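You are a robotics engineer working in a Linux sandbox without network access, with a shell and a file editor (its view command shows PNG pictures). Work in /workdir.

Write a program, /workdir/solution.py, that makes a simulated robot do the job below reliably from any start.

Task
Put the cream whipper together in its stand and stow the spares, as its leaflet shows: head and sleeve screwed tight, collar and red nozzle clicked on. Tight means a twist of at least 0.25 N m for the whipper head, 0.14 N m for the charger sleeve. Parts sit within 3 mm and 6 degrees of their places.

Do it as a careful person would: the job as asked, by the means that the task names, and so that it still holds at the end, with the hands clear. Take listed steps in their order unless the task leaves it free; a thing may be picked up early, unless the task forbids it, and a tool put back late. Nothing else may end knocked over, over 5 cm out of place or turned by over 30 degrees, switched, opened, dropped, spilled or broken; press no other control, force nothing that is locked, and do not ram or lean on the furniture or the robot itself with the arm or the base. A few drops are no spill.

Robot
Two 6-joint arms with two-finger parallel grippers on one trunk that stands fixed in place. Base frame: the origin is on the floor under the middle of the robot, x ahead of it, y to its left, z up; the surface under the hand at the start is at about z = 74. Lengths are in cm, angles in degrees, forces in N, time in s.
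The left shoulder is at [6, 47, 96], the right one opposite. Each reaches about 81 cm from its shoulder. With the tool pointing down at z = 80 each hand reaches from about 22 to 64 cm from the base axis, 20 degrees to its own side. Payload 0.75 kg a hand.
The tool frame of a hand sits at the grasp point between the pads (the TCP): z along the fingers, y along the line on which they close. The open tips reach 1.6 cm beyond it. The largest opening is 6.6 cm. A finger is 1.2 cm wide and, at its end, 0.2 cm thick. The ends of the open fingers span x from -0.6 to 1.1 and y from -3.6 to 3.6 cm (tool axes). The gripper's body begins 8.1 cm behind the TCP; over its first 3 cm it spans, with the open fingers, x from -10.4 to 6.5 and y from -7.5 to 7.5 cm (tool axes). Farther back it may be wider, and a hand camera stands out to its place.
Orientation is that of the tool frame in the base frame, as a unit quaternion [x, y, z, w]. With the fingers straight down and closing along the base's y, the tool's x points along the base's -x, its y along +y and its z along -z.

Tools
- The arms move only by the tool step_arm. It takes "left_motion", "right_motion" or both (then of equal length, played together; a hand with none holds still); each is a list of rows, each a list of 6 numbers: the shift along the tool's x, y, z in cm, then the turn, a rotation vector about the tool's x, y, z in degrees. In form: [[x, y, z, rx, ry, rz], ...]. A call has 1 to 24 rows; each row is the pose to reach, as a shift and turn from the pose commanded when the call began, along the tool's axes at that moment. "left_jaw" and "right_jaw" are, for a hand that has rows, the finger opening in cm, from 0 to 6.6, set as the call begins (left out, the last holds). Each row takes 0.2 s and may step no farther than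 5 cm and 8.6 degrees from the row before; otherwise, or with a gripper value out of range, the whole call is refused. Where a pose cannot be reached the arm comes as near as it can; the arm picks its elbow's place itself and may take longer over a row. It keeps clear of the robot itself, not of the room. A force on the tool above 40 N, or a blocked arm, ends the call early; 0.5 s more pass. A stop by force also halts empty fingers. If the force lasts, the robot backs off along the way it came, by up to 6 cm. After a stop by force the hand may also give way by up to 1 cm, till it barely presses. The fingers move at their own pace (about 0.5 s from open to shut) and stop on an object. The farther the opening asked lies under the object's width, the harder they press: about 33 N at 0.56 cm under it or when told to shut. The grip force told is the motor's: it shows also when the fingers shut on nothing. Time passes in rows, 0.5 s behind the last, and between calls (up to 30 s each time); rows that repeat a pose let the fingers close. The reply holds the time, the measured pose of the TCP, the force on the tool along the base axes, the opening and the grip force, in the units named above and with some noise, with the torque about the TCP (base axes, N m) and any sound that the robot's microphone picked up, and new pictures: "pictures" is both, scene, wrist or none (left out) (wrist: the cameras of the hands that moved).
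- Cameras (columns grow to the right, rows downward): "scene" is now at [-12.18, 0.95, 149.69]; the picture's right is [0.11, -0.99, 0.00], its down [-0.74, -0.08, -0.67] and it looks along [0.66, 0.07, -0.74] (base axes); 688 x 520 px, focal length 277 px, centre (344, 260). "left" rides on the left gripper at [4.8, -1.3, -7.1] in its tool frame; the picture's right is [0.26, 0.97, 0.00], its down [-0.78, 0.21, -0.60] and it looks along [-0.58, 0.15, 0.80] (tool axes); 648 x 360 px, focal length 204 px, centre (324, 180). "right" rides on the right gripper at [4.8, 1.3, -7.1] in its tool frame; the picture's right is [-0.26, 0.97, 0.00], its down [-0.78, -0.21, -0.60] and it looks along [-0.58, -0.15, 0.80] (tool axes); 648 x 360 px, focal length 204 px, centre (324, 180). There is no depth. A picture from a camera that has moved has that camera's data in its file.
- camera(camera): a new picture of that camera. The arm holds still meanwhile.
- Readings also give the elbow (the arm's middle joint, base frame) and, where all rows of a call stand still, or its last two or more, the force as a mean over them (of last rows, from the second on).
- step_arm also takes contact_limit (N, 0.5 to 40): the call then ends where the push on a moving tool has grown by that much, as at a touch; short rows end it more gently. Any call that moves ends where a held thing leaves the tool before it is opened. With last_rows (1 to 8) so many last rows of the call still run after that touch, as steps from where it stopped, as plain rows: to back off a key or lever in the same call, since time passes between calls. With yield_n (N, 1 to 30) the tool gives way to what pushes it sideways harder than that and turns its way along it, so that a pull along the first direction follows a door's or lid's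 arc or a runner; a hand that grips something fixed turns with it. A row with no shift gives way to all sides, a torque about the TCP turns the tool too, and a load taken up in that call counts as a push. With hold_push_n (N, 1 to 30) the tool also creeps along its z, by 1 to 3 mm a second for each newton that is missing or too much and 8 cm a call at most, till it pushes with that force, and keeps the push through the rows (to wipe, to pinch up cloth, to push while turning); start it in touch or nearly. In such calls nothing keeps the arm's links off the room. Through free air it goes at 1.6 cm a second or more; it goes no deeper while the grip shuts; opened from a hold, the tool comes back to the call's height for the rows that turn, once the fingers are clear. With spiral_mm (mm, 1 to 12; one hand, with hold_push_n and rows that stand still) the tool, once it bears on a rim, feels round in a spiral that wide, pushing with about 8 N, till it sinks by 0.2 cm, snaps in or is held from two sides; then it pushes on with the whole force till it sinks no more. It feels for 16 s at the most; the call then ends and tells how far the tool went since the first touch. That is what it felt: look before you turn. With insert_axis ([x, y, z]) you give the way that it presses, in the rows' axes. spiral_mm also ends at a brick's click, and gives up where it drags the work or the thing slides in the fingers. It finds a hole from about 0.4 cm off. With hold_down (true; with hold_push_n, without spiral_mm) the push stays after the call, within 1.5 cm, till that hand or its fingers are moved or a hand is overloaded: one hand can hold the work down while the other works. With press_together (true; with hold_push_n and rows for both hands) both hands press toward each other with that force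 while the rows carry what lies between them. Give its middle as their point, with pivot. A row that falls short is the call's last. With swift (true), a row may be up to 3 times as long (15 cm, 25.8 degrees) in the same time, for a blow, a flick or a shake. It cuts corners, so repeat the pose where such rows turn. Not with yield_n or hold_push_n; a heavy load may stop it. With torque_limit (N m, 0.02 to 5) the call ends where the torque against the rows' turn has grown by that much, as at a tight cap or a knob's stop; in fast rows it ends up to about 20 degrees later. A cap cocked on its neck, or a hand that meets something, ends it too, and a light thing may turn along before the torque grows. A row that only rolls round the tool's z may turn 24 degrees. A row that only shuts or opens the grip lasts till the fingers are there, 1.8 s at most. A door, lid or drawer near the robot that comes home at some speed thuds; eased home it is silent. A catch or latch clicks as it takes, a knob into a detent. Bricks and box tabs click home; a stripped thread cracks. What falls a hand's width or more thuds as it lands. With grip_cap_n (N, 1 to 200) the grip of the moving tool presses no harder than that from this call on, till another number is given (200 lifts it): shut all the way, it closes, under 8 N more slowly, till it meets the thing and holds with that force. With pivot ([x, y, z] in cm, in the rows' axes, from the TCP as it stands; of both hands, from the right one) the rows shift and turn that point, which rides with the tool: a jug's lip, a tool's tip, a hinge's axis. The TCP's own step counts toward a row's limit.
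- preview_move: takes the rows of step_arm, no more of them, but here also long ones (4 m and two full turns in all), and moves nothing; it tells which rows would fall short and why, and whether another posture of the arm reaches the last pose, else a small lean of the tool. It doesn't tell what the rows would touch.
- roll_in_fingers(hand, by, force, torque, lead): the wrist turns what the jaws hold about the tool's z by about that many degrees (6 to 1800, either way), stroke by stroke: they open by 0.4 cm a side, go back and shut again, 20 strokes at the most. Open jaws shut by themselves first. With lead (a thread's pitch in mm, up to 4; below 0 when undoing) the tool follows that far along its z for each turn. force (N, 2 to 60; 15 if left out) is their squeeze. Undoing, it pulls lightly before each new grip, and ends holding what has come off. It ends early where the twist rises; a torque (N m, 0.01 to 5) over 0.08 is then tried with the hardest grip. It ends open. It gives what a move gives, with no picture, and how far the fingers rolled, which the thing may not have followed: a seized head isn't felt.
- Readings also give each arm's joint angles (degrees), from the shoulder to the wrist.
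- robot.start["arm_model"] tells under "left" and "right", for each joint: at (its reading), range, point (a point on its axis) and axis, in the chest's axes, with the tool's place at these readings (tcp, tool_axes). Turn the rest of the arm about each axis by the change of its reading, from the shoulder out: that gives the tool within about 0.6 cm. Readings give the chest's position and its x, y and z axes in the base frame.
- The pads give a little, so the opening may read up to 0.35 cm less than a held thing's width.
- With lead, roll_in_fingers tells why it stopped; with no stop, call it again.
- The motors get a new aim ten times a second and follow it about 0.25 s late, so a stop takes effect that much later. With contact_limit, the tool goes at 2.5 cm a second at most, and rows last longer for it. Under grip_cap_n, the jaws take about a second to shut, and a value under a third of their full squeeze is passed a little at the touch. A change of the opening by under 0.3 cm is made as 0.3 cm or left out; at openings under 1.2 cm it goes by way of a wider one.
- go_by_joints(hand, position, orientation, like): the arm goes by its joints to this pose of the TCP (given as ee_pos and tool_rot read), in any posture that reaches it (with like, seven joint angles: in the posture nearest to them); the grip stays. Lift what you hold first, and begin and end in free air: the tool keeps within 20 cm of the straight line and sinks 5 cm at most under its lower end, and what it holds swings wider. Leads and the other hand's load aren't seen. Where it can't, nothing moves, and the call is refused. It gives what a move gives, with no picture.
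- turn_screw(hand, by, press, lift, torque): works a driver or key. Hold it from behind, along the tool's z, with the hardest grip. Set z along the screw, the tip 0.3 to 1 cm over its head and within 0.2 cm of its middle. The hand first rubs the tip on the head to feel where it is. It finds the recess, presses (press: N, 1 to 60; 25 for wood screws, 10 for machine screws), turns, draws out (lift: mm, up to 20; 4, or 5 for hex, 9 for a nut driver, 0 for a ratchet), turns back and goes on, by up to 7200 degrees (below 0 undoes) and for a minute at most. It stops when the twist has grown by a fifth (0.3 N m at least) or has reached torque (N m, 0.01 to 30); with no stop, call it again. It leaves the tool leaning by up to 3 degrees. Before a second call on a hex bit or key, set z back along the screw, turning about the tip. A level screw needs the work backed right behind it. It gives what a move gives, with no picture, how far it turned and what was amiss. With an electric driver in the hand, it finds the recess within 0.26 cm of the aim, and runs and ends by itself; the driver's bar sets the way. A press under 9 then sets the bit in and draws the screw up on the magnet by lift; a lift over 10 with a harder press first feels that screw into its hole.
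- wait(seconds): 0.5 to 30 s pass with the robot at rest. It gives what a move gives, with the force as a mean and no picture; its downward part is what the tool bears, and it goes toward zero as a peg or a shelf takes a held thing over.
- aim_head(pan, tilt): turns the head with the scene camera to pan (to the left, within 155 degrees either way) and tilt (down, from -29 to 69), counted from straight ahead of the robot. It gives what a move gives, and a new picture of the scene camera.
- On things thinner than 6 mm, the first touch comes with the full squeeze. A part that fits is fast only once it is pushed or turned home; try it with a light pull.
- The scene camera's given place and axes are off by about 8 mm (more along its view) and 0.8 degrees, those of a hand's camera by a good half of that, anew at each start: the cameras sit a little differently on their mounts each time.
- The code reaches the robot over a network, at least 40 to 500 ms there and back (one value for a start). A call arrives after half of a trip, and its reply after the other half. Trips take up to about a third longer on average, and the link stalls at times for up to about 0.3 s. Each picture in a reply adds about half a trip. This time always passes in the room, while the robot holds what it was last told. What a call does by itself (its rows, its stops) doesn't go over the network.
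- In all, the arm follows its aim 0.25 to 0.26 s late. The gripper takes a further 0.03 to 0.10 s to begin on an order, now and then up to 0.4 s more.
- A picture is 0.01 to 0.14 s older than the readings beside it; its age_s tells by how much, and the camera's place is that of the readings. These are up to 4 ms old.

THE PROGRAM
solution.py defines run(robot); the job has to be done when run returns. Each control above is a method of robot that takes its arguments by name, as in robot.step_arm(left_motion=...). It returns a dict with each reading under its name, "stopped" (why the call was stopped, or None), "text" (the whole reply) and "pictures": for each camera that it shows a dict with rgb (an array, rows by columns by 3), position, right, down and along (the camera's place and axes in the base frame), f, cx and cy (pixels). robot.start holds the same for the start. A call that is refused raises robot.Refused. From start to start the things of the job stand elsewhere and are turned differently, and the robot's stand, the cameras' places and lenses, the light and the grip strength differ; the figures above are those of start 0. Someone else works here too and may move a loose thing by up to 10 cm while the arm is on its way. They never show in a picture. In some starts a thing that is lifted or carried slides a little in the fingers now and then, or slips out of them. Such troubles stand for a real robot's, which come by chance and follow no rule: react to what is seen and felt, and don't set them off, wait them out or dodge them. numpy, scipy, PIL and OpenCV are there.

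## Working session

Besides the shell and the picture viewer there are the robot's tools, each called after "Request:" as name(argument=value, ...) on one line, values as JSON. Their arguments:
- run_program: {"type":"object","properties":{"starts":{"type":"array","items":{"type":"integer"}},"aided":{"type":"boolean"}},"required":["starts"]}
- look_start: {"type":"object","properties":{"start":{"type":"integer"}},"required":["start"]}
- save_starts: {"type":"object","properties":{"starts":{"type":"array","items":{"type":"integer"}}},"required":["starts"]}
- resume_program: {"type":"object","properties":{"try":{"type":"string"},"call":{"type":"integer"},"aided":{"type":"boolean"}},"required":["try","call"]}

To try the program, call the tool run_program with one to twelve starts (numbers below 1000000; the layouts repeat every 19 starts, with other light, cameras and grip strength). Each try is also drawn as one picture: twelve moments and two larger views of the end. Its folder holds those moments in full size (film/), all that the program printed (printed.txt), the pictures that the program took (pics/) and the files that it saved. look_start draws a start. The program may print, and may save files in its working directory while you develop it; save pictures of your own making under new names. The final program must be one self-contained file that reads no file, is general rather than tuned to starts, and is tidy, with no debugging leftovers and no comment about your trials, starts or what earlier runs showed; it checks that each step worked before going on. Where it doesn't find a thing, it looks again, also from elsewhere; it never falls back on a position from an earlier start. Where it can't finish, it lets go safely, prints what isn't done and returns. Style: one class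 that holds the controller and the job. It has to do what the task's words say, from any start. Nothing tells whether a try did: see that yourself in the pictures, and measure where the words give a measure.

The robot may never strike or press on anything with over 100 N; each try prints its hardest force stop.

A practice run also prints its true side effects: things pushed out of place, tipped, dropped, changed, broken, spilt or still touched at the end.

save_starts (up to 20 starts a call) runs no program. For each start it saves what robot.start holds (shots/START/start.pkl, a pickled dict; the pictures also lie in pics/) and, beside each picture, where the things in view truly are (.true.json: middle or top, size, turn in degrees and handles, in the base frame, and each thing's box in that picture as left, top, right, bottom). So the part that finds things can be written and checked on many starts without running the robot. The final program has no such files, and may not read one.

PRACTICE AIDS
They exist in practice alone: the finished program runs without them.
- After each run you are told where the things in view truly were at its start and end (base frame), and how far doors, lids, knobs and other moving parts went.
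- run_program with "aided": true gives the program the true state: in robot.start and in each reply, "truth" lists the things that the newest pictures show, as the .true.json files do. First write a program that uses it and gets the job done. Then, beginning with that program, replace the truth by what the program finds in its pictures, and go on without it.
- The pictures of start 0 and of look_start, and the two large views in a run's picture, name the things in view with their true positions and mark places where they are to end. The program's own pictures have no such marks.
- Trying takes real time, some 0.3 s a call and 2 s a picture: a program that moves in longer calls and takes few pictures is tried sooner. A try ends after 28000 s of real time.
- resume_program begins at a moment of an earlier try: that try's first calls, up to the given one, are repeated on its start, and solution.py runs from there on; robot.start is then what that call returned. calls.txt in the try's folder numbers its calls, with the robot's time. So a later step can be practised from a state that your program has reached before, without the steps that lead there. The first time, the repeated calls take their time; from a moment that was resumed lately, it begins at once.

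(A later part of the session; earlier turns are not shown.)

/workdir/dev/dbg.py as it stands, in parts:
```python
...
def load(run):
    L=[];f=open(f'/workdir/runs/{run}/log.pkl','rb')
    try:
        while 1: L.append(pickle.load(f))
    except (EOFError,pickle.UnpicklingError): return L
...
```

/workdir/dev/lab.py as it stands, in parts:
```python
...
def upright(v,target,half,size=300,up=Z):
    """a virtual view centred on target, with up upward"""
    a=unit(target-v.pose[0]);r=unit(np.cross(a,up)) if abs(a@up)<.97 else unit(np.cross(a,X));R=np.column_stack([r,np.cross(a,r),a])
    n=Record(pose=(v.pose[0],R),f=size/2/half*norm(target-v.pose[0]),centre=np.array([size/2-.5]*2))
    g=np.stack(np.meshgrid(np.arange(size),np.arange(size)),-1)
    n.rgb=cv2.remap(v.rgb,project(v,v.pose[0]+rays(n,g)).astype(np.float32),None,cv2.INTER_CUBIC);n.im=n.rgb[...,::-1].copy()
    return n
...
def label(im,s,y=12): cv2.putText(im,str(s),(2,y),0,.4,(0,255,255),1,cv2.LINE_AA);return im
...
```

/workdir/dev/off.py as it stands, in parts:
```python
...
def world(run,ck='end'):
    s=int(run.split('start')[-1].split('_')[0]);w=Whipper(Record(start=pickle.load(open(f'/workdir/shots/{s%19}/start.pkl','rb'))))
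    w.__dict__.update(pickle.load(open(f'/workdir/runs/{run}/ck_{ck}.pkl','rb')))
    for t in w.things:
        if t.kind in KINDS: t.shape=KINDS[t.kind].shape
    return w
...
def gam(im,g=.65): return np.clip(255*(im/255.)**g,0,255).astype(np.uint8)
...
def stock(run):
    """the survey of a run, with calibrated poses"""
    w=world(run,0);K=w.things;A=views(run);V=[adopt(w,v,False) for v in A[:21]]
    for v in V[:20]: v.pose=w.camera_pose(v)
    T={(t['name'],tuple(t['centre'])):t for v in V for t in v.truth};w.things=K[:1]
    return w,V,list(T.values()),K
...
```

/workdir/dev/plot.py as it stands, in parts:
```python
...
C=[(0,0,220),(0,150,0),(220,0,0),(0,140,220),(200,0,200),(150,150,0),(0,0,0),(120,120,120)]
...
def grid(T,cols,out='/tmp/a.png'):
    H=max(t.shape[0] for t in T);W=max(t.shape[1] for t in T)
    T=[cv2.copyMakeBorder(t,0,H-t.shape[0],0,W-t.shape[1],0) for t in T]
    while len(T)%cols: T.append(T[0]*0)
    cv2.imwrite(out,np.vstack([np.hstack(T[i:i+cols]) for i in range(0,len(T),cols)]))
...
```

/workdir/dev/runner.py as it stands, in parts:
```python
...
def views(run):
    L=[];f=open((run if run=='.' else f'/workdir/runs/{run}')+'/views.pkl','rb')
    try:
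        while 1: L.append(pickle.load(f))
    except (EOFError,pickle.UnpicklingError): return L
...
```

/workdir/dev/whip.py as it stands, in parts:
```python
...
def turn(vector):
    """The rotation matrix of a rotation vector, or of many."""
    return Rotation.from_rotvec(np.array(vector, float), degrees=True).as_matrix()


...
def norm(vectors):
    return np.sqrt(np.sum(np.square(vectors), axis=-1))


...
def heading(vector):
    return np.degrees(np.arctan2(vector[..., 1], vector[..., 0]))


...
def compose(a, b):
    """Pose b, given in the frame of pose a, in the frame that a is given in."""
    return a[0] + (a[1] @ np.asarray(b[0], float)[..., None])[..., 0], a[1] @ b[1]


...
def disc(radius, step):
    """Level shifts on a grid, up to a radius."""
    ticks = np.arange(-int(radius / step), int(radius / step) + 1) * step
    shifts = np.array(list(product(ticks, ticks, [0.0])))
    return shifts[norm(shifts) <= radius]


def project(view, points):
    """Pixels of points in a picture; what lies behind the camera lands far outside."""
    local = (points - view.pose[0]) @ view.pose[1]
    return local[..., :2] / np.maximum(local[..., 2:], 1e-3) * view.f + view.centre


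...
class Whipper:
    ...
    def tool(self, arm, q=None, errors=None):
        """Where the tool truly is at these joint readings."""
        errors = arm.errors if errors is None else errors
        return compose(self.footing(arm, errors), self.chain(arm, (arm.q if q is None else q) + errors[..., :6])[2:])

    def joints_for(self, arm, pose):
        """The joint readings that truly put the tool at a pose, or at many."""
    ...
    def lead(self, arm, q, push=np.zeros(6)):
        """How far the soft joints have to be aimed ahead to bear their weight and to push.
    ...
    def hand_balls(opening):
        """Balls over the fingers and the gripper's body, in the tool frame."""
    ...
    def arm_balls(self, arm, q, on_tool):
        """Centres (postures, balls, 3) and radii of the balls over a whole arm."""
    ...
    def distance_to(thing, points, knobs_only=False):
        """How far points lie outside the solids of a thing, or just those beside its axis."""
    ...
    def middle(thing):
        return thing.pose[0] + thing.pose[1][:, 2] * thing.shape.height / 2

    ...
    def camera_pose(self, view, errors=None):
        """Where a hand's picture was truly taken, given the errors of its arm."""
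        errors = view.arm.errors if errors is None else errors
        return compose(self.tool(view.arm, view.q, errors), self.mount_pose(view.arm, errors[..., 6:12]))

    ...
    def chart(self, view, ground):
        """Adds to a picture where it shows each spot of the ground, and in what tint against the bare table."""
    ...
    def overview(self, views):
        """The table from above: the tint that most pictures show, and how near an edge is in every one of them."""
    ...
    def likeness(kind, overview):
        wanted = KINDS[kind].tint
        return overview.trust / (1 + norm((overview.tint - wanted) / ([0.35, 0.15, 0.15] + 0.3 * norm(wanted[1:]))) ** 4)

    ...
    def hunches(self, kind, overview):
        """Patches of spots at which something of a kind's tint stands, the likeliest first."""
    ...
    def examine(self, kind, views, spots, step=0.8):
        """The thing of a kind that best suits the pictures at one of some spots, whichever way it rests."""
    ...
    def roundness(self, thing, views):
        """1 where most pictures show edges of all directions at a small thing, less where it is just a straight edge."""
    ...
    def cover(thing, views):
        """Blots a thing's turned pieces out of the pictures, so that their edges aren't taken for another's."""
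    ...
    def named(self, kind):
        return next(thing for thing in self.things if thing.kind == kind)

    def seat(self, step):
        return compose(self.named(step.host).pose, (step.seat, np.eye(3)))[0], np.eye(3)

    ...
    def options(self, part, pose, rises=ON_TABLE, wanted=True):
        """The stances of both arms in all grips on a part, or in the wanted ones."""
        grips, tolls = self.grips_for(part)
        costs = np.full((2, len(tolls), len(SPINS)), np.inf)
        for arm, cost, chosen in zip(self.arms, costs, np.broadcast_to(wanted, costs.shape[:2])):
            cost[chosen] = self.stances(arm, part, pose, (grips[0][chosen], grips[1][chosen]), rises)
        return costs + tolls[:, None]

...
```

View /workdir/runs/037_start55/film.png

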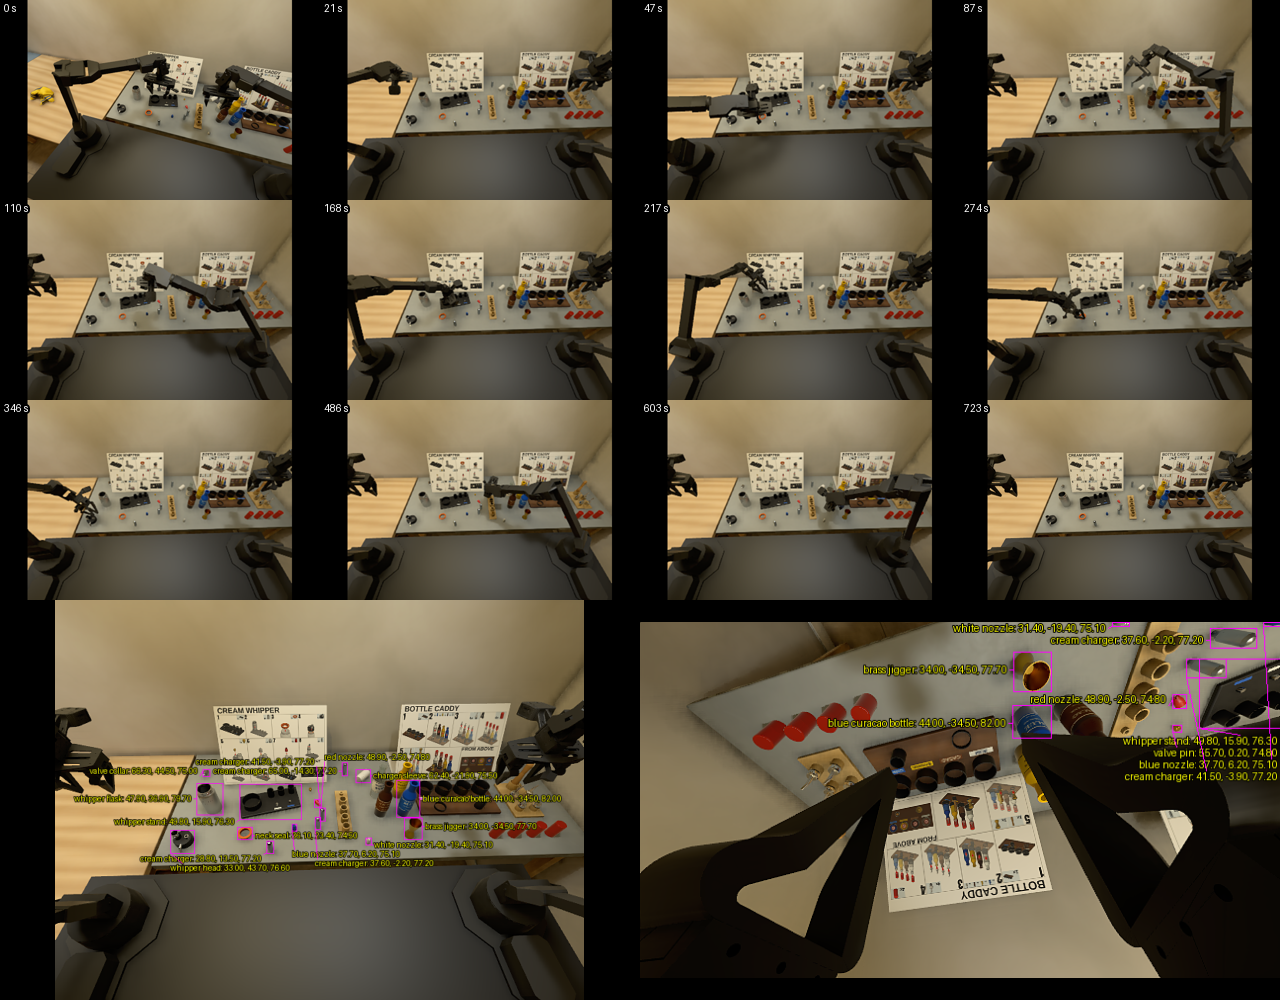

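```bash
cd /workdir && ./py - <<'E'
from off import *
run='037_start63';L=load(run);w=world(run,10)
a=w.arms[0];print(a.q,a.aim[0])
rows=np.array(L[659][1]['left_motion'])
e=a.errors.copy()
for row in rows:
    pose=compose(a.aim,(row[:3],turn(row[3:])))
    a.errors=np.zeros(18);q=w.joints_for(a,pose);a.errors=e;q=q-w.lead(a,q)
    on=w.hand_balls(6.6);C,R=w.arm_balls(a,q,on)
    best=min((( w.distance_to(t,C[0])-R).min(),t.kind,(w.distance_to(t,C[0])-R).argmin()) for t in w.things)
    i=best[2]
    print(np.round(q),w.tool(a,q)[0],'%.1f'%best[0],best[1],on[i] if i<len(on) else ('forearm',i-len(on)),C[0][i])
for t in w.things: print(t.kind,t.pose[0])
E
```

```text
[ 63.88  37.61  99.63 -89.00  20.19  44.11] [37.13 -0.87 81.73]
[ 62.00  36.00 100.00 -87.00  22.00  43.00] [ 38.78   1.02  82.04] 2.9 head [ 5.10  1.30 -7.60  1.70] [ 36.07   8.67  86.48]
[ 60.00  33.00 101.00 -84.00  24.00  41.00] [ 40.87   2.88  83.94] 0.9 head [ 5.10  1.30 -7.60  1.70] [ 37.46  10.32  88.23]
[ 58.00  31.00 101.00 -81.00  26.00  40.00] [ 42.80   4.94  85.80] -0.5 collar [ 5.10  1.30 -7.60  1.70] [ 38.71  12.12  89.95]
[ 56.00  28.00 102.00 -78.00  29.00  39.00] [ 44.53   7.21  87.62] -1.1 sleeve [ 3.07  3.96 -5.08  0.20] [ 43.42  12.19  92.61]
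[ 54.00  26.00 102.00 -75.00  31.00  37.00] [ 46.06   9.66  89.38] -1.0 head [ 1.71 -3.56 -1.08  0.08] [ 42.84  10.39  86.95]
[ 52.00  23.00 103.00 -72.00  33.00  35.00] [ 47.35  12.27  91.08] -0.8 head [ 1.71 -3.56 -1.08  0.08] [ 44.09  12.69  88.64]
[ 49.00  21.00 103.00 -69.00  36.00  34.00] [ 48.40  15.03  92.72] -1.4 sleeve [-1.01 -5.04 -1.98  0.10] [ 44.18  12.08  90.75]
[ 47.00  18.00 104.00 -66.00  39.00  32.00] [ 49.17  17.92  94.30] -0.1 sleeve [-1.49 -5.92 -3.98  0.16] [ 43.34  13.69  93.17]
[ 44.00  15.00 105.00 -62.00  41.00  31.00] [ 49.66  20.90  95.80] 1.6 sleeve [-1.75 -6.40 -5.08  0.20] [ 43.24  15.57  95.24]
[ 42.00  12.00 105.00 -59.00  44.00  29.00] [ 49.84  23.95  97.23] 4.3 sleeve [-1.75 -6.40 -5.08  0.20] [ 43.92  18.06  96.83]
[ 39.00   9.00 106.00 -55.00  47.00  27.00] [ 49.69  27.04  98.58] 7.2 sleeve [-1.70 -6.30 -9.50  1.70] [  41.15   19.81  101.35]
[ 37.00   6.00 106.00 -51.00  50.00  25.00] [ 49.20  30.12  99.86] 9.9 sleeve [-1.70 -6.30 -9.50  1.70] [  41.43   22.20  102.97]
[ 34.00   3.00 107.00 -47.00  53.00  23.00] [  48.34   33.16  101.05] 12.7 sleeve [-1.70 -6.30 -9.50  1.70] [  41.42   24.65  104.58]
[ 31.00  -0.00 108.00 -43.00  56.00  21.00] [  47.11   36.10  102.17] 15.7 sleeve [-1.70 -6.30 -9.50  1.70] [  41.10   27.12  106.18]
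[ 28.00  -4.00 109.00 -39.00  60.00  19.00] [  45.49   38.87  103.21] 18.7 sleeve [-1.70 -6.30 -9.50  1.70] [  40.45   29.56  107.78]
[ 24.00  -8.00 109.00 -34.00  63.00  16.00] [  43.49   41.40  104.19] 21.6 sleeve [-1.70 -6.30 -9.50  1.70] [  39.45   31.94  109.38]
[ 21.00 -12.00 110.00 -29.00  67.00  14.00] [  41.11   43.62  105.11] 22.8 deck [ 5.10 -1.30 -7.60  1.70] [  33.33   41.27  109.51]
[ 17.00 -16.00 111.00 -24.00  72.00  11.00] [  38.39   45.42  105.99] 21.8 deck [ 5.10 -1.30 -7.60  1.70] [  31.01   42.85  110.92]
[ 13.00 -21.00 112.00 -18.00  76.00   9.00] [  35.39   46.73  106.84] 21.1 deck [ 5.10 -1.30 -7.60  1.70] [  28.41   44.13  112.31]
[  8.00 -26.00 113.00 -12.00  81.00   6.00] [  32.20   47.48  107.69] 20.2 deck [ 0.83 -3.50  1.52  0.00] [  31.63   44.40  105.35]
[  4.00 -31.00 114.00  -6.00  85.00   3.00] [  29.09   47.64  108.50] 18.5 deck [ 0.83 -3.30  1.52  0.00] [  28.54   44.55  106.49]
[  1.00 -34.00 115.00  -2.00  88.00   1.00] [  26.96   47.45  109.06] 17.6 deck [ 0.83 -3.30  1.52  0.00] [  26.42   44.24  107.26]
[ -0.00 -36.00 115.00   0.00  90.00  -0.00] [  25.83   47.26  109.36] 17.3 deck [ 0.83 -3.30  1.52  0.00] [  25.29   43.98  107.68]
[ -0.00 -36.00 115.00   0.00  90.00  -0.00] [  25.83   47.26  109.36] 17.3 deck [ 0.83 -3.30  1.52  0.00] [  25.29   43.98  107.68]
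deck [  0.00   0.00  74.00]
leaflet [ 66.85  10.79  87.52]
leaflet [ 67.52 -65.82  87.42]
block [ 41.18 -20.56  74.01]
stand [ 42.80   6.04  73.90]
brown bottle [ 43.82 -35.90  74.11]
yellow bottle [ 52.82 -44.40  74.10]
blue bottle [ 43.86 -44.37  74.08]
jigger [ 33.77 -44.45  74.00]
clear bottle [ 52.81 -35.84  74.11]
charger [ 54.68 -14.62  74.03]
charger [ 30.57 -20.66  75.04]
charger [ 32.51 -30.79  74.01]
flask [ 42.58  12.58  75.43]
seal [ 42.58  12.58  86.13]
head [ 42.59  12.49  85.53]
pin [ 40.86  12.73  88.05]
collar [ 40.86  12.73  88.13]
red nozzle [ 40.86  12.73  90.18]
charger [ 44.04  12.28  87.93]
sleeve [ 44.04  12.28  89.33]
white nozzle [ 40.25   3.44  75.30]
blue nozzle [40.36 -1.58 75.30]
```

```bash
cd /workdir && cat dev/src/07_shapes.py dev/src/08_parts.py
```

```text
def lathe(*outline, bore=0.0, mouths="", at=(0, 0)):
    """A turned piece: its outline by (z, radius) from the foot up, and the ends at which a bore opens."""
    z, r = np.array([(outline[0][0], 0), *outline, (outline[-1][0], 0)], float).T
    return Record(z=z, r=r, bore=bore, mouths=mouths, at=np.array([*at, 0.0]),
                  top=np.array([*at, z[-1]]), bound=np.hypot(r.max(), np.ptp(z) / 2))


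def shape_of(*pieces, plate=None, extra=(), weight=0.0):
    """A shape of turned pieces, maybe on a plate (half length, half width, height), with its edges worked out.

    rims are points on fixed edges: place, tangent, and the normals of both faces.  flanks are
    rings (axis point, radius, outward and upward part of the normal) that an outline may touch."""
    rims, flanks, solids = [], [], list(extra)
    for piece in pieces:
        z, r = piece.z, piece.r
        normals = unit(np.column_stack([np.diff(z), -np.diff(r)]))
        rings = [(z[k], r[k], normals[k - 1], normals[k]) for k in range(1, len(z) - 1)]
        rings += [(z[end], piece.bore, normals[end], (-1, 0))
                  for end, mouth in ((0, "foot"), (-1, "top")) if mouth in piece.mouths]
        spacing = 0.1 + 0.07 * piece.bound
        for height, radius, *faces in rings:
            for out in about(Z, np.linspace(0, 360, int(6.3 * radius / spacing) + 4, endpoint=False)) @ X:
                rims.append([piece.at + radius * out + height * Z, np.cross(Z, out),
                             *(face[0] * out + face[1] * Z for face in faces)])
        for k in np.flatnonzero(np.diff(z) > 0):
            count = int((z[k + 1] - z[k]) / spacing + 0.7)
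            flanks += [(*piece.at[:2], z[k] + share * (z[k + 1] - z[k]), r[k] + share * (r[k + 1] - r[k]), *normals[k])
                       for share in (np.arange(count) + 0.5) / count]
            solids.append((*piece.at[:2], z[k], z[k + 1], 0, 0, max(r[k:k + 2])))
    if plate:
        solids.append((0, 0, 0, plate[2], *plate[:2], 0))
        for out, height in product((X, Y, -X, -Y), (0, plate[2])):
            along = np.cross(Z, out)
            rims += [[(out + share * along) * plate + height * Z, along, out, Z if height else -Z]
                     for share in np.linspace(-0.9, 0.9, int(3 * abs(along @ plate)))]
    ring = about(Z, np.arange(15, 360, 30)) @ X
    corners = np.vstack([[x, y, z] + np.sign(ring) * [half_x, half_y, 0] + radius * ring
                         for x, y, *levels, half_x, half_y, radius in solids for z in levels])
    knobs = [solid for solid in solids if solid[0] or solid[1]]
    height, span = corners[:, 2].max(), norm(corners[:, :2]).max()
    return Record(pieces=pieces, plate=plate, rims=np.array(rims), flanks=np.reshape(flanks, (-1, 6)), solids=solids,
                  corners=corners, height=height, span=span, bound=np.hypot(span, height / 2), weight=weight,
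                  knobs=knobs)


ATTITUDES = np.array([swing(Z, unit(lean + Z)) @ about(Z, roll) @ DOWN
                      for lean in disc(1.3, 0.3) for roll in np.arange(0, 360, 20)])

# ---------------------------------------------------------------- the things
CUP = lathe((1.4, 3.45), (3.4, 3.45), bore=3.17, mouths="top", at=(-6.5, 0))
TUBES = [lathe((1.4, 1.27), (4.6, 1.27), bore=1.05, mouths="top", at=(x, 2.6)) for x in (1.07, 5.07, 9.07)]
PEGS = [lathe((1.4, 0.39), (2.25, 0.39), at=(x, -2.6)) for x in (2.55, 7.57)]
INLET = lathe((2.4, 1.2), (5.2, 1.2), bore=1.0, mouths="top", at=(1.47, 0))
OUTLET = lathe((2.4, 0.69), (3.4, 0.69), bore=0.39, mouths="top", at=(-1.75, 0))
STAND = shape_of(CUP, *TUBES, *PEGS, plate=(11.2, 5.2, 1.35))
FLASK = shape_of(lathe((0, 2.7), (0.12, 2.92), (0.35, 3), (9.1, 3), (9.8, 2.52), (11.5, 2.52), bore=2.23, mouths="top"),
                 weight=3.0)
SEAL = shape_of(lathe((0, 2.0), (0.8, 2.1), (0.8, 2.5), (1.1, 2.5), bore=1.68, mouths="top foot"))
HEAD = shape_of(lathe((0, 3), (2.4, 3)), INLET, OUTLET, extra=[(0, 3.7, 0, 2.8, 0, 0.75, 0.4)])
PIN = shape_of(lathe((0, 0.25), (0.88, 0.25), (0.88, 0.6), (1.7, 0.6)))
COLLAR = shape_of(lathe((0, 1.05), (2.03, 1.05), (2.03, 0.45), (2.65, 0.45), (2.8, 0.33), bore=0.8, mouths="foot"))
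NOZZLE = shape_of(lathe((0, 0.84), (1.15, 0.84), (2.2, 0.5), (2.57, 0.5), bore=0.6, mouths="foot"))
CHARGER = shape_of(lathe((0, 0.43), (0.7, 0.43), (1.6, 0.9), (5.8, 0.9), (6.3, 0.56), (6.5, 0.15)))
SLEEVE = shape_of(lathe((0, 1.55), (5.78, 1.55), (6, 1.3), bore=1.32, mouths="foot"))
BLOCK = shape_of(*[lathe((1, 1.38), (4, 1.38), bore=1.08, mouths="top", at=(x, 0)) for x in (-8, -4, 0, 4)],
                 lathe((1, 0.7), (2, 0.7), at=(8.45, 0)), plate=(11, 2.5, 1))
BOTTLE = shape_of(lathe((0, 2.4), (10, 2.4), (12.8, 1.2), (15, 1.2), (15, 1.45), (16, 1.45), bore=0.8, mouths="top"))
JIGGER = shape_of(lathe((0, 1.75), (3.4, 0.8), (7.5, 2.05), bore=1.9, mouths="top"))
LEAFLET = shape_of(plate=(15.2, 21, 0.1), extra=[(-0.3 * deep, 0, -deep - 4, 0, 15.2 - 0.9 * deep, 21, 0)
                                                 for deep in (0, 4, 8, 12)])
UNSEEN = shape_of(extra=[(55, -15, 0, 16.5, 35, 75, 0), (76.5, -15, 0, 27, 13.5, 75, 0)])
OFF_MAP = shape_of(extra=[(55, -75, 0, 16.5, 35, 20, 0)])
DECK = shape_of(extra=[(0, 0, 3, 10.2, 18.3, 62, 0), (6, 47, 10, 20, 0, 0, 9), (6, -47, 10, 20, 0, 0, 9)])
```

```bash
cd /workdir && cat dev/plot.py | head -30 && ./py - <<'E'
from off import *
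run='037_start66';w=world(run,8);V=views(run)
for t in w.things: print(t.kind,t.pose[0],round(heading(t.pose[1][:,0])))
p=w.named('white nozzle')
o=w.options(p,p.pose);print(o.min((1,2)))
T=w.things
for t in T:
    w.things=[x for x in T if x is not t];o=w.options(p,p.pose)
    if np.isfinite(o).any(): print('without',t.kind,o.min((1,2)))
w.things=T
print(w.options(p,w.seat(STEPS[8]),STEPS[8].rises).min(2))
grid([gam(V[-1].rgb),gam(V[-2].rgb)],2)
E
dev/lg 037_start66 590 700 | head -30
```

```text
import numpy as np,cv2
C=[(0,0,220),(0,150,0),(220,0,0),(0,140,220),(200,0,200),(150,150,0),(0,0,0),(120,120,120)]
def panel(series,title='',W=620,H=300,dots=False,eq=False):
    S=[(np.arange(len(s)),np.array(s,float)) if not isinstance(s,tuple) else (np.array(s[0],float),np.array(s[1],float)) for s in series]
    x0,x1=min(np.nanmin(s[0]) for s in S),max(np.nanmax(s[0]) for s in S);y0,y1=min(np.nanmin(s[1]) for s in S),max(np.nanmax(s[1]) for s in S)
    x1+=1e-9;y1+=1e-9
    if eq:
        k=max((x1-x0)/(W-70),(y1-y0)/(H-50));x1=x0+k*(W-70);y1=y0+k*(H-50)
    im=np.full((H,W,3),255,np.uint8)
    f=lambda x,y:(int(55+(x-x0)/(x1-x0)*(W-70)),int(H-25-(y-y0)/(y1-y0)*(H-50)))
    def ticks(a,b):
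        st=10**np.floor(np.log10((b-a)/3));st*=1 if (b-a)/st<9 else 2 if (b-a)/st<18 else 5
        return np.arange(np.ceil(a/st),np.floor(b/st)+1)*st
    for t in ticks(x0,x1): cv2.line(im,f(t,y0),f(t,y1),(225,)*3);cv2.putText(im,'%g'%t,(f(t,y0)[0]-10,H-8),0,.4,(0,0,0))
    for t in ticks(y0,y1): cv2.line(im,f(x0,t),f(x1,t),(225,)*3);cv2.putText(im,'%g'%round(t,6),(2,f(x0,t)[1]+4),0,.4,(0,0,0))
    for i,s in enumerate(S):
        P=[f(*p) for p in zip(*s) if np.isfinite(p).all()]
        if not dots: cv2.polylines(im,[np.array(P)],False,C[i%8],1,cv2.LINE_AA)
        for p in P: cv2.circle(im,p,2 if len(P)<400 else 1,C[i%8],-1)
    cv2.putText(im,title,(60,15),0,.5,(0,0,0));return im
def grid(T,cols,out='/tmp/a.png'):
    H=max(t.shape[0] for t in T);W=max(t.shape[1] for t in T)
    T=[cv2.copyMakeBorder(t,0,H-t.shape[0],0,W-t.shape[1],0) for t in T]
    while len(T)%cols: T.append(T[0]*0)
    cv2.imwrite(out,np.vstack([np.hstack(T[i:i+cols]) for i in range(0,len(T),cols)]))
def topview(w,title='',k=4.0):
    im=np.full((int(62*k),int(112*k),3),255,np.uint8);f=lambda P:np.int32(np.stack([(54-P[...,1])*k,(80-P[...,0])*k],-1))
    for x in range(20,80,10): cv2.line(im,(0,int((80-x)*k)),(999,int((80-x)*k)),(230,)*3);cv2.putText(im,str(x),(0,int((80-x)*k)),0,.3,(0,0,0))
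    for y in range(-50,51,10): cv2.line(im,(int((54-y)*k),0),(int((54-y)*k),999),(230,)*3)
    for t in w.things[1:]:
deck [  0.00   0.00  74.00] 0
leaflet [ 62.97  10.80  87.46] 0
leaflet [ 62.23 -60.98  87.43] 0
block [ 43.33 -15.29  73.99] 5
stand [ 35.36   0.44  73.92] 69
brown bottle [ 38.74 -31.03  74.09] 0
yellow bottle [ 47.77 -39.56  74.05] 0
blue bottle [ 38.80 -39.53  74.06] 0
jigger [ 28.74 -39.59  74.02] 0
blue nozzle [ 25.53  18.46  74.06] 0
clear bottle [ 47.77 -31.06  74.08] 0
charger [ 27.39   4.25  74.05] 0
charger [ 32.71 -28.32  74.03] 0
charger [ 32.58  15.73  74.07] 0
white nozzle [25.91 -4.39 74.07] 0
flask [33.10 -5.64 75.61] -120
seal [33.10 -5.64 86.31] 50
head [33.02 -5.67 85.64] 31
pin [31.52 -6.56 88.16] -29
collar [31.52 -6.56 88.24] -20
red nozzle [31.52 -6.56 90.29] -30
charger [34.28 -4.91 88.04] 12
sleeve [34.28 -4.91 89.44] 6
[ inf  inf]
without deck [ 1.07  1.05]
without charger [ 4.90   inf]
[[  inf   inf   inf   inf   inf   inf   inf   inf   inf   inf  3.47  2.12  1.92  1.68  1.51  3.13  1.99  1.51  1.74  1.93  2.14  4.70   inf   inf   inf   inf   inf   inf   inf   inf   inf   inf
    inf   inf   inf   inf   inf   inf   inf   inf   inf  4.07  2.64  2.45  2.23  2.29  3.92  2.79  2.14  2.26  2.45  2.74  4.86   inf   inf   inf   inf   inf   inf   inf   inf   inf]
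 [  inf   inf   inf   inf   inf   inf   inf   inf   inf   inf   inf   inf   inf   inf   inf   inf   inf   inf   inf   inf  3.64  3.31   inf   inf   inf   inf   inf   inf   inf   inf   inf   inf
    inf   inf   inf   inf   inf   inf   inf   inf   inf   inf   inf   inf   inf   inf   inf   inf   inf   inf   inf  4.29  3.79   inf   inf   inf   inf   inf   inf   inf   inf   inf]]
 592 1341 = inspected white nozzle [25.98 -4.56 75.43] yaw 0 tilt 0 t-b [0.32 0.16 -0.15] yaw -163 tilt 0
 592 1341 plan white nozzle white nozzle -> cost inf left tilt -150 spin 0 stop None
 592 1341 hindrance white nozzle
 598 1358 = inspected charger [27.45 4.22 77.25] yaw -0 tilt 0 t-b [0.25 -0.02 -0.05] yaw 114 tilt 0
 598 1358 plan charger None -> cost 22.8 left tilt 20 spin 250 stop (array([41.00, 18.00, 74.00]), array([0.00, 0.00, 1.00]))
 598 1358 pick cost 22.8 left tilt 20 spin 250 stop (array([41.00, 18.00, 74.00]), array([0.00, 0.00, 1.00]))
 601 1370 = refit True moved [-0.02 0.02 -0.00] charger [27.43 4.24 77.25] yaw -0 tilt 0 t-b [0.27 -0.04 -0.05] yaw 114 tilt 0
 607 1381 shut left charger . 1.80 -> None F [2.5, -2.4, 0.8] jaw 1.65
 608 1383 set_down left .
 610 1387 = held charger [40.95 17.98 80.34] yaw -0 tilt 0 t-b [0.35 0.02 -0.04] yaw 114 tilt 1
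 610 1387 slid? charger [0.62, 0.62, 0.62] False
 612 1391 lower left . 0.00 -0.05 1.50 -> [0.04 -0.02 0.02] F [-1.6, 1.6, 6.0] jaw 1.65
 621 1414 = inspected white nozzle [26.03 -4.44 75.35] yaw -0 tilt 0 t-b [0.27 0.04 -0.06] yaw -163 tilt 0
 621 1414 plan white nozzle white nozzle -> cost inf left tilt -150 spin 0 stop None
 621 1414 hindrance white nozzle
 621 1414 TROUBLE no hand gets at the white nozzle
 621 1414 recover
 627 1432 = inspected white nozzle [26.04 -4.44 75.35] yaw 0 tilt 0 t-b [0.26 0.04 -0.07] yaw -163 tilt 0
 627 1432 plan white nozzle white nozzle -> cost inf left tilt -150 spin 0 stop None
 627 1432 hindrance white nozzle
 627 1432 TROUBLE no hand gets at the white nozzle
 627 1432 recover
 633 1450 = inspected white nozzle [26.05 -4.47 75.35] yaw -0 tilt 0 t-b [0.25 0.07 -0.07] yaw -163 tilt 0
 633 1450 plan white nozzle white nozzle -> cost inf left tilt -150 spin 0 stop None
 633 1450 hindrance white nozzle
 633 1450 TROUBLE no hand gets at the white nozzle
 633 1450 recover
 639 1469 = inspected white nozzle [26.00 -4.42 75.37] yaw -0 tilt 0 t-b [0.30 0.02 -0.08] yaw -163 tilt 0
 639 1469 plan white nozzle white nozzle -> cost inf left tilt -150 spin 0 stop None
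 639 1469 hindrance white nozzle
```

```bash
cd /workdir && ./py - <<'E'
from off import *
run='037_start55';w=world(run,'end');V=views(run);print(len(V))
for t in w.things: print(t.kind,t.pose[0],round(getattr(t,'score',0),2))
T=[]
for i,v in enumerate(V):
    c=np.array([71,39.8,75]) if v.no<228 else np.array([66.1,44.6,75])
    if i<20: v.arm=w.arms[v.arm.side>0];v.pose=w.camera_pose(v)
    px=project(v,c)
    if 0<px[0]<648 and 0<px[1]<360 and norm(v.pose[0]-c)<60:
        n=upright(v,c,4,160);n.im=gam(n.im,.7);T.append(label(n.im,'%d %d d%.0f'%(i,v.no,norm(v.pose[0]-c))))
print([(i,v.no,tuple(np.round(v.pose[0]).astype(int).tolist())) for i,v in enumerate(V) if i>20])
grid(T[:40],8)
E
```

```text
105
deck [  0.00   0.00  74.00] 0
leaflet [ 67.58  14.46  87.55] 0
leaflet [ 67.40 -55.90  87.44] 0
block [ 43.86 -11.96  73.98] 0.5
stand [ 49.70  16.00  74.02] 0.45
brown bottle [ 43.85 -25.99  74.15] 0.49
yellow bottle [ 52.89 -34.43  74.09] 0.47
blue bottle [ 43.92 -34.45  74.07] 0.4
jigger [ 33.85 -34.46  74.04] 0.63
flask [ 47.64  37.01  74.03] 0.55
head [ 33.62  43.76  73.99] 0.58
seal [ 35.88  23.42  74.01] 0.74
red nozzle [49.62 -1.82 75.11] 0.53
blue nozzle [ 37.53   6.24  73.98] 0.6
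clear bottle [ 52.88 -25.98  74.11] 0.31
sleeve [ 64.45 -23.93  75.64] 0.56
charger [ 28.59  13.60  74.00] 0.64
charger [ 64.82 -14.24  74.08] 0.6
charger [37.48 -2.17 74.04] 0.59
charger [41.31 -3.81 74.04] 0.58
pin [ 55.54   0.28  74.00] 0.42
white nozzle [ 31.29 -19.35  74.05] 0.29
[(21, 71, (38, 20, 88)), (22, 73, (54, 19, 88)), (23, 75, (43, 3, 89)), (24, 77, (53, 12, 87)), (25, 79, (57, 20, 92)), (26, 81, (39, -2, 93)), (27, 84, (36, 21, 92)), (28, 86, (31, 11, 92)), (29, 88, (32, 13, 92)), (30, 90, (49, 28, 93)), (31, 93, (44, 0, 94)), (32, 95, (59, 20, 93)), (33, 99, (39, -15, 92)), (34, 101, (36, 8, 92)), (35, 103, (55, -14, 92)), (36, 105, (33, 5, 92)), (37, 109, (24, 26, 92)), (38, 111, (19, 6, 93)), (39, 113, (45, 15, 93)), (40, 115, (31, 0, 94)), (41, 117, (40, 16, 93)), (42, 119, (59, 37, 92)), (43, 121, (40, 41, 92)), (44, 124, (52, 17, 95)), (45, 127, (28, -16, 92)), (46, 129, (18, 5, 92)), (47, 131, (45, -3, 93)), (48, 133, (49, -9, 87)), (49, 137, (29, 43, 92)), (50, 140, (33, 14, 92)), (51, 142, (48, 30, 90)), (52, 145, (11, 25, 95)), (53, 150, (33, -24, 92)), (54, 153, (42, -4, 93)), (55, 155, (55, -19, 96)), (56, 157, (39, -3, 91)), (57, 159, (24, -5, 93)), (58, 161, (44, -16, 93)), (59, 163, (31, -33, 91)), (60, 166, (20, -27, 92)), (61, 169, (35, 51, 93)), (62, 172, (56, 54, 93)), (63, 175, (40, 31, 93)), (64, 177, (60, 39, 94)), (65, 179, (61, 29, 89)), (66, 181, (50, 14, 92)), (67, 184, (41, 32, 88)), (68, 186, (54, 34, 87)), (69, 189, (49, -20, 92)), (70, 192, (64, -27, 95)), (71, 194, (51, -7, 92)), (72, 197, (63, -40, 91)), (73, 200, (50, -18, 91)), (74, 202, (48, -2, 92)), (75, 204, (58, -14, 88)), (76, 206, (40, -20, 90)), (77, 210, (25, 56, 92)), (78, 213, (42, 33, 92)), (79, 215, (27, 28, 92)), (80, 217, (47, 47, 91)), (81, 219, (57, 56, 93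)), (82, 221, (61, 29, 93)), (83, 224, (47, 46, 90)), (84, 227, (65, 57, 93)), (85, 229, (69, 48, 89)), (86, 231, (62, 39, 88)), (87, 234, (60, 42, 86)), (88, 236, (67, 53, 85)), (89, 239, (31, -26, 90)), (90, 242, (46, -43, 95)), (91, 245, (45, -14, 97)), (92, 248, (51, -49, 89)), (93, 250, (35, -47, 92)), (94, 253, (38, -20, 93)), (95, 256, (19, -40, 92)), (96, 258, (21, -21, 92)), (97, 261, (52, -42, 92)), (98, 264, (62, -17, 92)), (99, 266, (62, -44, 95)), (100, 269, (55, -16, 97)), (101, 272, (49, -49, 93)), (102, 275, (42, -41, 90)), (103, 278, (53, -51, 88)), (104, 280, (63, -30, 98))]
```

View /tmp/a.png

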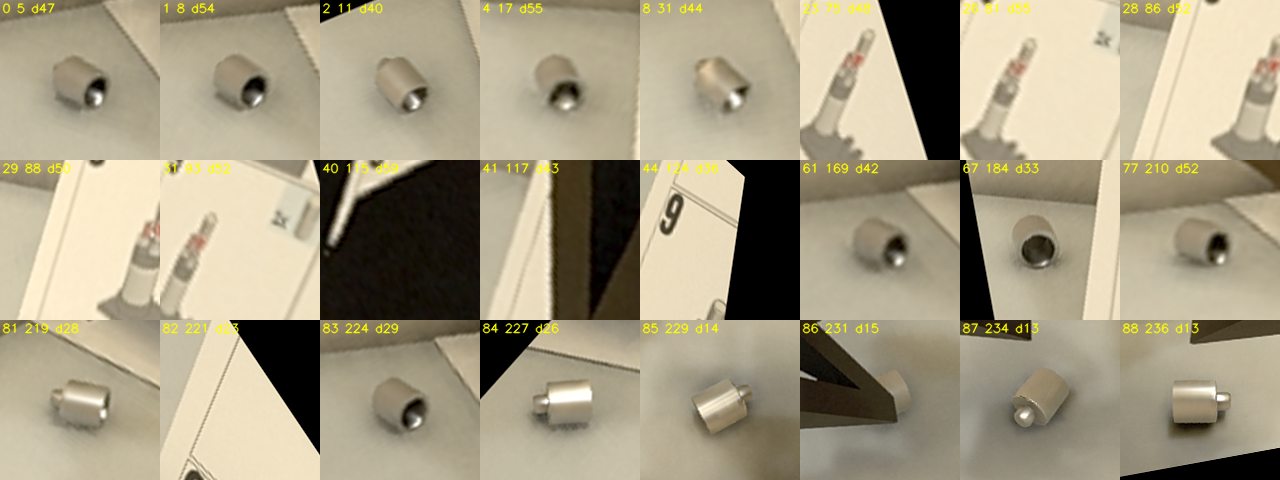

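```bash
cd /workdir && cat dev/src/40_vision.py && ./py - <<'E'
from off import *
run='037_start55';w,V,T,K=stock(run);V=V[:20]
w.things=K
for v in V: w.chart(v,GROUND)
for t in w.things[1:]: w.cover(t,V)
o=w.overview(V)
i,j=int((39.8+58)/CELL),int((71.0-20)/CELL)
print([int(v.shown[i,j]) for v in V],o.tint[i,j],o.edge[i,j],o.table[i,j],o.trust[i,j],w.likeness('collar',o)[i,j])
print([ (h.mean(0),len(h)) for h in w.hunches('collar',o)])
t=w.examine('collar',V,np.array([71,39.8,74])+disc(1,.2));print(t.score,w.middle(t),w.roundness(t,V))
f=lambda a:cv2.cvtColor(np.uint8(np.clip(a,0,1)*255).T[::-1,::-1].copy(),cv2.COLOR_GRAY2BGR)
grid([f(o.edge),f(o.table*.5+o.bare*.5),f(o.trust),f(w.likeness('collar',o))],2)
E
```

```text
    # ------------------------------------------------------------ fitting shapes to pictures
    @staticmethod
    def hidden_by(thing, points, eye):
        """Which points a thing hides from an eye."""
        start = (points - thing.pose[0]) @ thing.pose[1]
        way = unit(eye - points) @ thing.pose[1]
        hidden = np.zeros(len(points), bool)
        if thing.shape.plate:
            ahead = (thing.shape.plate[2] - start[:, 2]) / np.maximum(way[:, 2], 1e-6)
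            hidden = (ahead > 0.1) & (np.abs(start + ahead[:, None] * way) < thing.shape.plate)[:, :2].all(1)
        for piece in thing.shape.pieces:
            offset = piece.at + Z * (piece.z[0] + piece.z[-1]) / 2 - start
            nearest = np.clip((offset * way).sum(1), 0, norm(eye - points))
            depth = piece.bound ** 2 - norm(offset - nearest[:, None] * way) ** 2
            near = (depth > 0) & ~hidden
            if near.any():
                half = np.sqrt(depth[near])
                steps = np.geomspace(np.maximum(nearest[near] - half, 0.1), nearest[near] + half + 0.1, 16)
                passed = start[near] - piece.at + steps[..., None] * way[near]
                hidden[near] = (norm(passed[..., :2]) < np.interp(passed[..., 2], piece.z, piece.r) - 0.02).any(0)
        return hidden

    def contour(self, thing, eye, streaks=False):
        """Points and tangents along the edges of a thing that show from an eye, or also along its streaks of light."""
        shape, (place, rotation) = thing.shape, thing.pose
        local = (eye - place) @ rotation
        facing = np.einsum("nkj,nj->nk", shape.rims[:, 2:], local - shape.rims[:, 0]) > 0
        sharp = (shape.rims[:, 2] * shape.rims[:, 3]).sum(1) < 0.5
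        edges = [shape.rims[np.where(sharp, facing.any(1), facing[:, 0] != facing[:, 1]), :2]]
        sight = local - shape.flanks[:, :3]
        radius, outward, upward = shape.flanks[:, 3:].T[..., None]
        grazing = (radius - upward / outward * sight[:, 2:]) / np.maximum(norm(sight[:, :2]), 1e-6)[:, None]
        toward = unit(sight * [1, 1, 0])
        for side in (-1, 1, -0.5, 0.5, -0.2, 0.2) if streaks else (-1, 1):
            angle = side * np.arccos(np.clip(grazing, -1, 1))
            out = np.cos(angle) * toward + np.sin(angle) * toward[:, [1, 0, 2]] * [-1, 1, 0]
            edges.append(np.stack([shape.flanks[:, :3] + radius * out, outward * Z - upward * out],
                                  1)[np.abs(grazing[:, 0]) < 0.95])
        edges = np.concatenate(edges) @ rotation.T
        edges = edges[~self.hidden_by(thing, place + edges[:, 0], eye)]
        return place + edges[:, 0], edges[:, 1]

    def prepare(self, view):
        """Adds to a picture its slopes of tone, the run of its edges, and where the robot isn't in the way."""
        tone = cv2.GaussianBlur(view.rgb.astype(np.float32), (0, 0), 0.7)
        level = cv2.blur(tone.mean(2), (15, 15))[..., None] + 30
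        view.slopes = [cv2.Scharr(tone, -1, *way, scale=1 / 32) / level for way in ((1, 0), (0, 1))]
        uu, vv, uv = (cv2.GaussianBlur(np.einsum("ijk,ijk->ij", view.slopes[a], view.slopes[b]) / 3, (0, 0), 0.6)
                      for a, b in ((0, 0), (1, 1), (0, 1)))
        shading = cv2.morphologyEx(uu + vv, cv2.MORPH_OPEN, np.ones((5, 5), np.uint8))
        view.open, view.covered = np.pad(self.open_pixels(view)[2:-2, 2:-2], 2), False
        energy = uu + vv + np.clip(1.5 * shading, 0, 6 * FAINT ** 2) + FAINT ** 2 / 2 + 2 * np.quantile(uu + vv, 0.3)
        view.grain = np.dstack([uu - vv, 2 * uv, energy]) * (view.open / energy)[..., None]
        return view

    def shows(self, view, points, but=()):
        """Which points nothing hides in a picture."""
        shown = self.in_sight(view, project(view, points))
        for thing in self.things:
            if shown.any() and not any(thing is exempt for exempt in but):
                shown[shown] = ~self.hidden_by(thing, points[shown], view.pose[0])
        return shown

    def edges_in(self, view, thing, hidden_too=False, streaks=False):
        """A thing's edges in a picture: points, pixels and normals."""
        points, tangents = self.contour(thing, view.pose[0], streaks)
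        shown = slice(None) if hidden_too else self.shows(view, points, [thing])
        pixels = project(view, points[shown])
        along = project(view, points[shown] + 0.01 * tangents[shown]) - pixels
        return points[shown], pixels, unit(along[:, ::-1] * [-1, 1])

    @staticmethod
    def crossings(view, pixels, normals, reach):
        """Where along each normal a picture has edges that run the right way, and how clear each is."""
        steps = np.arange(-reach, reach + 0.1, 0.75)
        du, dv = (sample(slope, pixels[:, None] + normals[:, None] * steps[:, None]) for slope in view.slopes)
        nu, nv = normals.T[..., None, None]
        across, along = np.mean((du * nu + dv * nv) ** 2, 2), np.mean((du * nv - dv * nu) ** 2, 2)
        height = np.sqrt(across)
        before, at, after = height[:, :-2], height[:, 1:-1], height[:, 2:]
        places = steps[1:-1] + 0.375 * (before - after) / np.minimum(before - 2 * at + after, -1e-9)
        clear = across / (cv2.dilate(across, np.ones((1, 9), np.uint8)) + 6 * along + FAINT ** 2)
        is_peak = (at > before) & (at >= after)
        return np.where(is_peak, places, 0), np.where(is_peak, clear[:, 1:-1], 0)

    def fit(self, thing, views, spread, reach=3.0, play=0.5, axes=np.eye(3)):
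        """Moves a thing until its edges lie on those in the pictures.  Returns the share that does.

        spread tells how far it may be off: shifts along, and turns about, the axes."""
        spread = np.concatenate([np.maximum(spread, 1e-4), np.full(2 * len(views), play)])
        moved, matched = np.zeros(len(spread)), np.zeros(1)
        for blurs in ((reach, reach, 0.7 * reach), (0.7 * reach, 0.5 * reach, 1.0, 1.0), (0.8, 0.7, 0.7, 0.7)):
            middle, slopes, places, weights = self.middle(thing), [], [], []
            for i, view in enumerate(views):
                points, pixels, normals = self.edges_in(view, thing)
                if len(points) < 4:
                    continue
                by_shift = ((project(view, points + 1e-3 * np.eye(3)[:, None]) - pixels) * normals).sum(2).T * 1e3
                slope = np.zeros((len(points), len(spread)))
                slope[:, :6] = np.hstack([by_shift @ axes, np.radians(np.cross(points - middle, by_shift)) @ axes])
                slope[:, 6 + 2 * i:8 + 2 * i] = normals
                found = self.crossings(view, pixels + moved[6 + 2 * i:8 + 2 * i], normals, 2 * blurs[0] + 3)
                for kept, new in zip((slopes, places, weights), (slope, *found)):
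                    kept.append(new)
            if not slopes:
                return 0.0
            slope, places, weights = np.vstack(slopes), np.vstack(places), np.vstack(weights)
            change = np.zeros(len(spread))
            for blur in blurs:
                odds = weights * np.exp(-0.5 * ((places - (slope @ change)[:, None]) / blur) ** 2)
                matched = odds.max(1)
                odds /= (odds.sum(1, keepdims=True) + 0.25) * (2 * blur) ** 2
                firmness = (slope.T * odds.sum(1)) @ slope + np.diag(spread ** -2.0)
                change = np.linalg.solve(firmness, slope.T @ (odds * places).sum(1) - moved / spread ** 2)
            moved += change
            thing.pose = compose((middle + axes @ change[:3], turn(axes @ change[3:6])),
                                 (thing.pose[0] - middle, thing.pose[1]))
        return matched.mean()Traceback (most recent call last):
  File "<stdin>", line 2, in <module>
  File "/workdir/dev/off.py", line 27, in stock
    w=world(run,0);K=w.things;A=views(run);V=[adopt(w,v,False) for v in A[:21]]
  File "/workdir/dev/off.py", line 8, in world
    w.__dict__.update(pickle.load(open(f'/workdir/runs/{run}/ck_{ck}.pkl','rb')))
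                                  ~~~~^^^^^^^^^^^^^^^^^^^^^^^^^^^^^^^^^^^^^^^^^
FileNotFoundError: [Errno 2] No such file or directory: '/workdir/runs/037_start55/ck_0.pkl'
```

View /tmp/a.png

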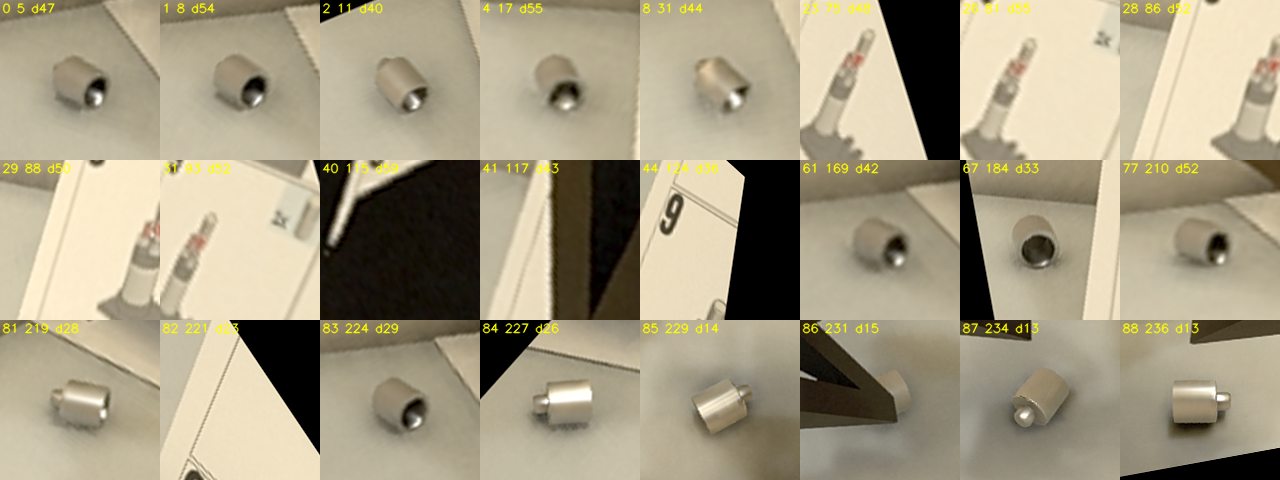

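```bash
cd /workdir && sed -i "s/    w=world(run,0);K=w.things/    w=world(run,0 if os.path.exists(f'\/workdir\/runs\/{run}\/ck_0.pkl') else 'end');K=w.things/" dev/off.py && ./py - <<'E'
from off import *
run='037_start55';w,V,T,K=stock(run);V=V[:20]
w.things=K
for v in V: w.chart(v,GROUND)
for t in w.things[1:]: w.cover(t,V)
o=w.overview(V)
i,j=int((39.8+58)/CELL),int((71.0-20)/CELL)
print([int(v.shown[i,j]) for v in V],o.tint[i,j],o.edge[i,j],o.table[i,j],o.trust[i,j],w.likeness('collar',o)[i,j])
print([ (h.mean(0),len(h)) for h in w.hunches('collar',o)])
t=w.examine('collar',V,np.array([71,39.8,74])+disc(1,.2));print(t.score,w.middle(t),w.roundness(t,V))
f=lambda a:cv2.cvtColor(np.uint8(np.clip(a,0,1)*255).T[::-1,::-1].copy(),cv2.COLOR_GRAY2BGR)
grid([f(o.edge),f(o.table*.5+o.bare*.5),f(o.trust),f(w.likeness('collar',o))],2)
E
```

```text
[1, 1, 1, 0, 1, 0, 0, 0, 1, 0, 0, 0, 0, 0, 0, 0, 0, 0, 0, 0] [-0.23  0.05 -0.06] 0.58847135 1 1.0 0.9080549202040671
[(array([ 68.88,  40.96,  74.00]), 143), (array([ 71.58,  41.08,  74.00]), 187), (array([ 68.61,  38.81,  74.00]), 178), (array([ 71.45,  38.73,  74.00]), 174), (array([ 44.52,  25.35,  74.50]), 580), (array([ 44.38,  14.39,  74.64]), 557), (array([ 52.91,  24.77,  74.74]), 342), (array([ 46.61,   5.89,  74.49]), 384), (array([ 27.99,  15.58,  74.00]), 101), (array([ 51.10,  35.44,  74.00]), 186), (array([ 55.50, -37.80,  74.00]), 335), (array([ 50.91,  40.65,  74.00]), 64), (array([ 46.89,  40.95,  74.00]), 176), (array([ 47.29,  33.44,  74.00]), 247), (array([ 55.61,  14.97,  74.67]), 341), (array([ 41.25, -51.12,  74.00]), 111), (array([ 42.79, -43.91,  74.00]), 717), (array([ 55.00,   5.71,  74.34]), 342), (array([ 45.71, -37.74,  74.00]), 410), (array([ 53.28, -40.68,  74.00]), 185), (array([ 46.13, -25.52,  74.00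]), 191), (array([38.38, -8.34, 74.00]), 99), (array([ 77.15, -14.49,  74.00]), 111), (array([ 34.52,  46.57,  74.00]), 82), (array([42.81, -5.85, 74.00]), 103), (array([ 33.57, -37.30,  74.00]), 48), (array([ 64.45, -25.13,  74.00]), 11), (array([ 61.44, -34.11,  74.00]), 9), (array([ 33.82, -13.80,  74.76]), 9), (array([ 29.76,  42.08,  74.00]), 5)]
0.16432337470917072 [ 70.93  39.96  75.03] 1.0
```

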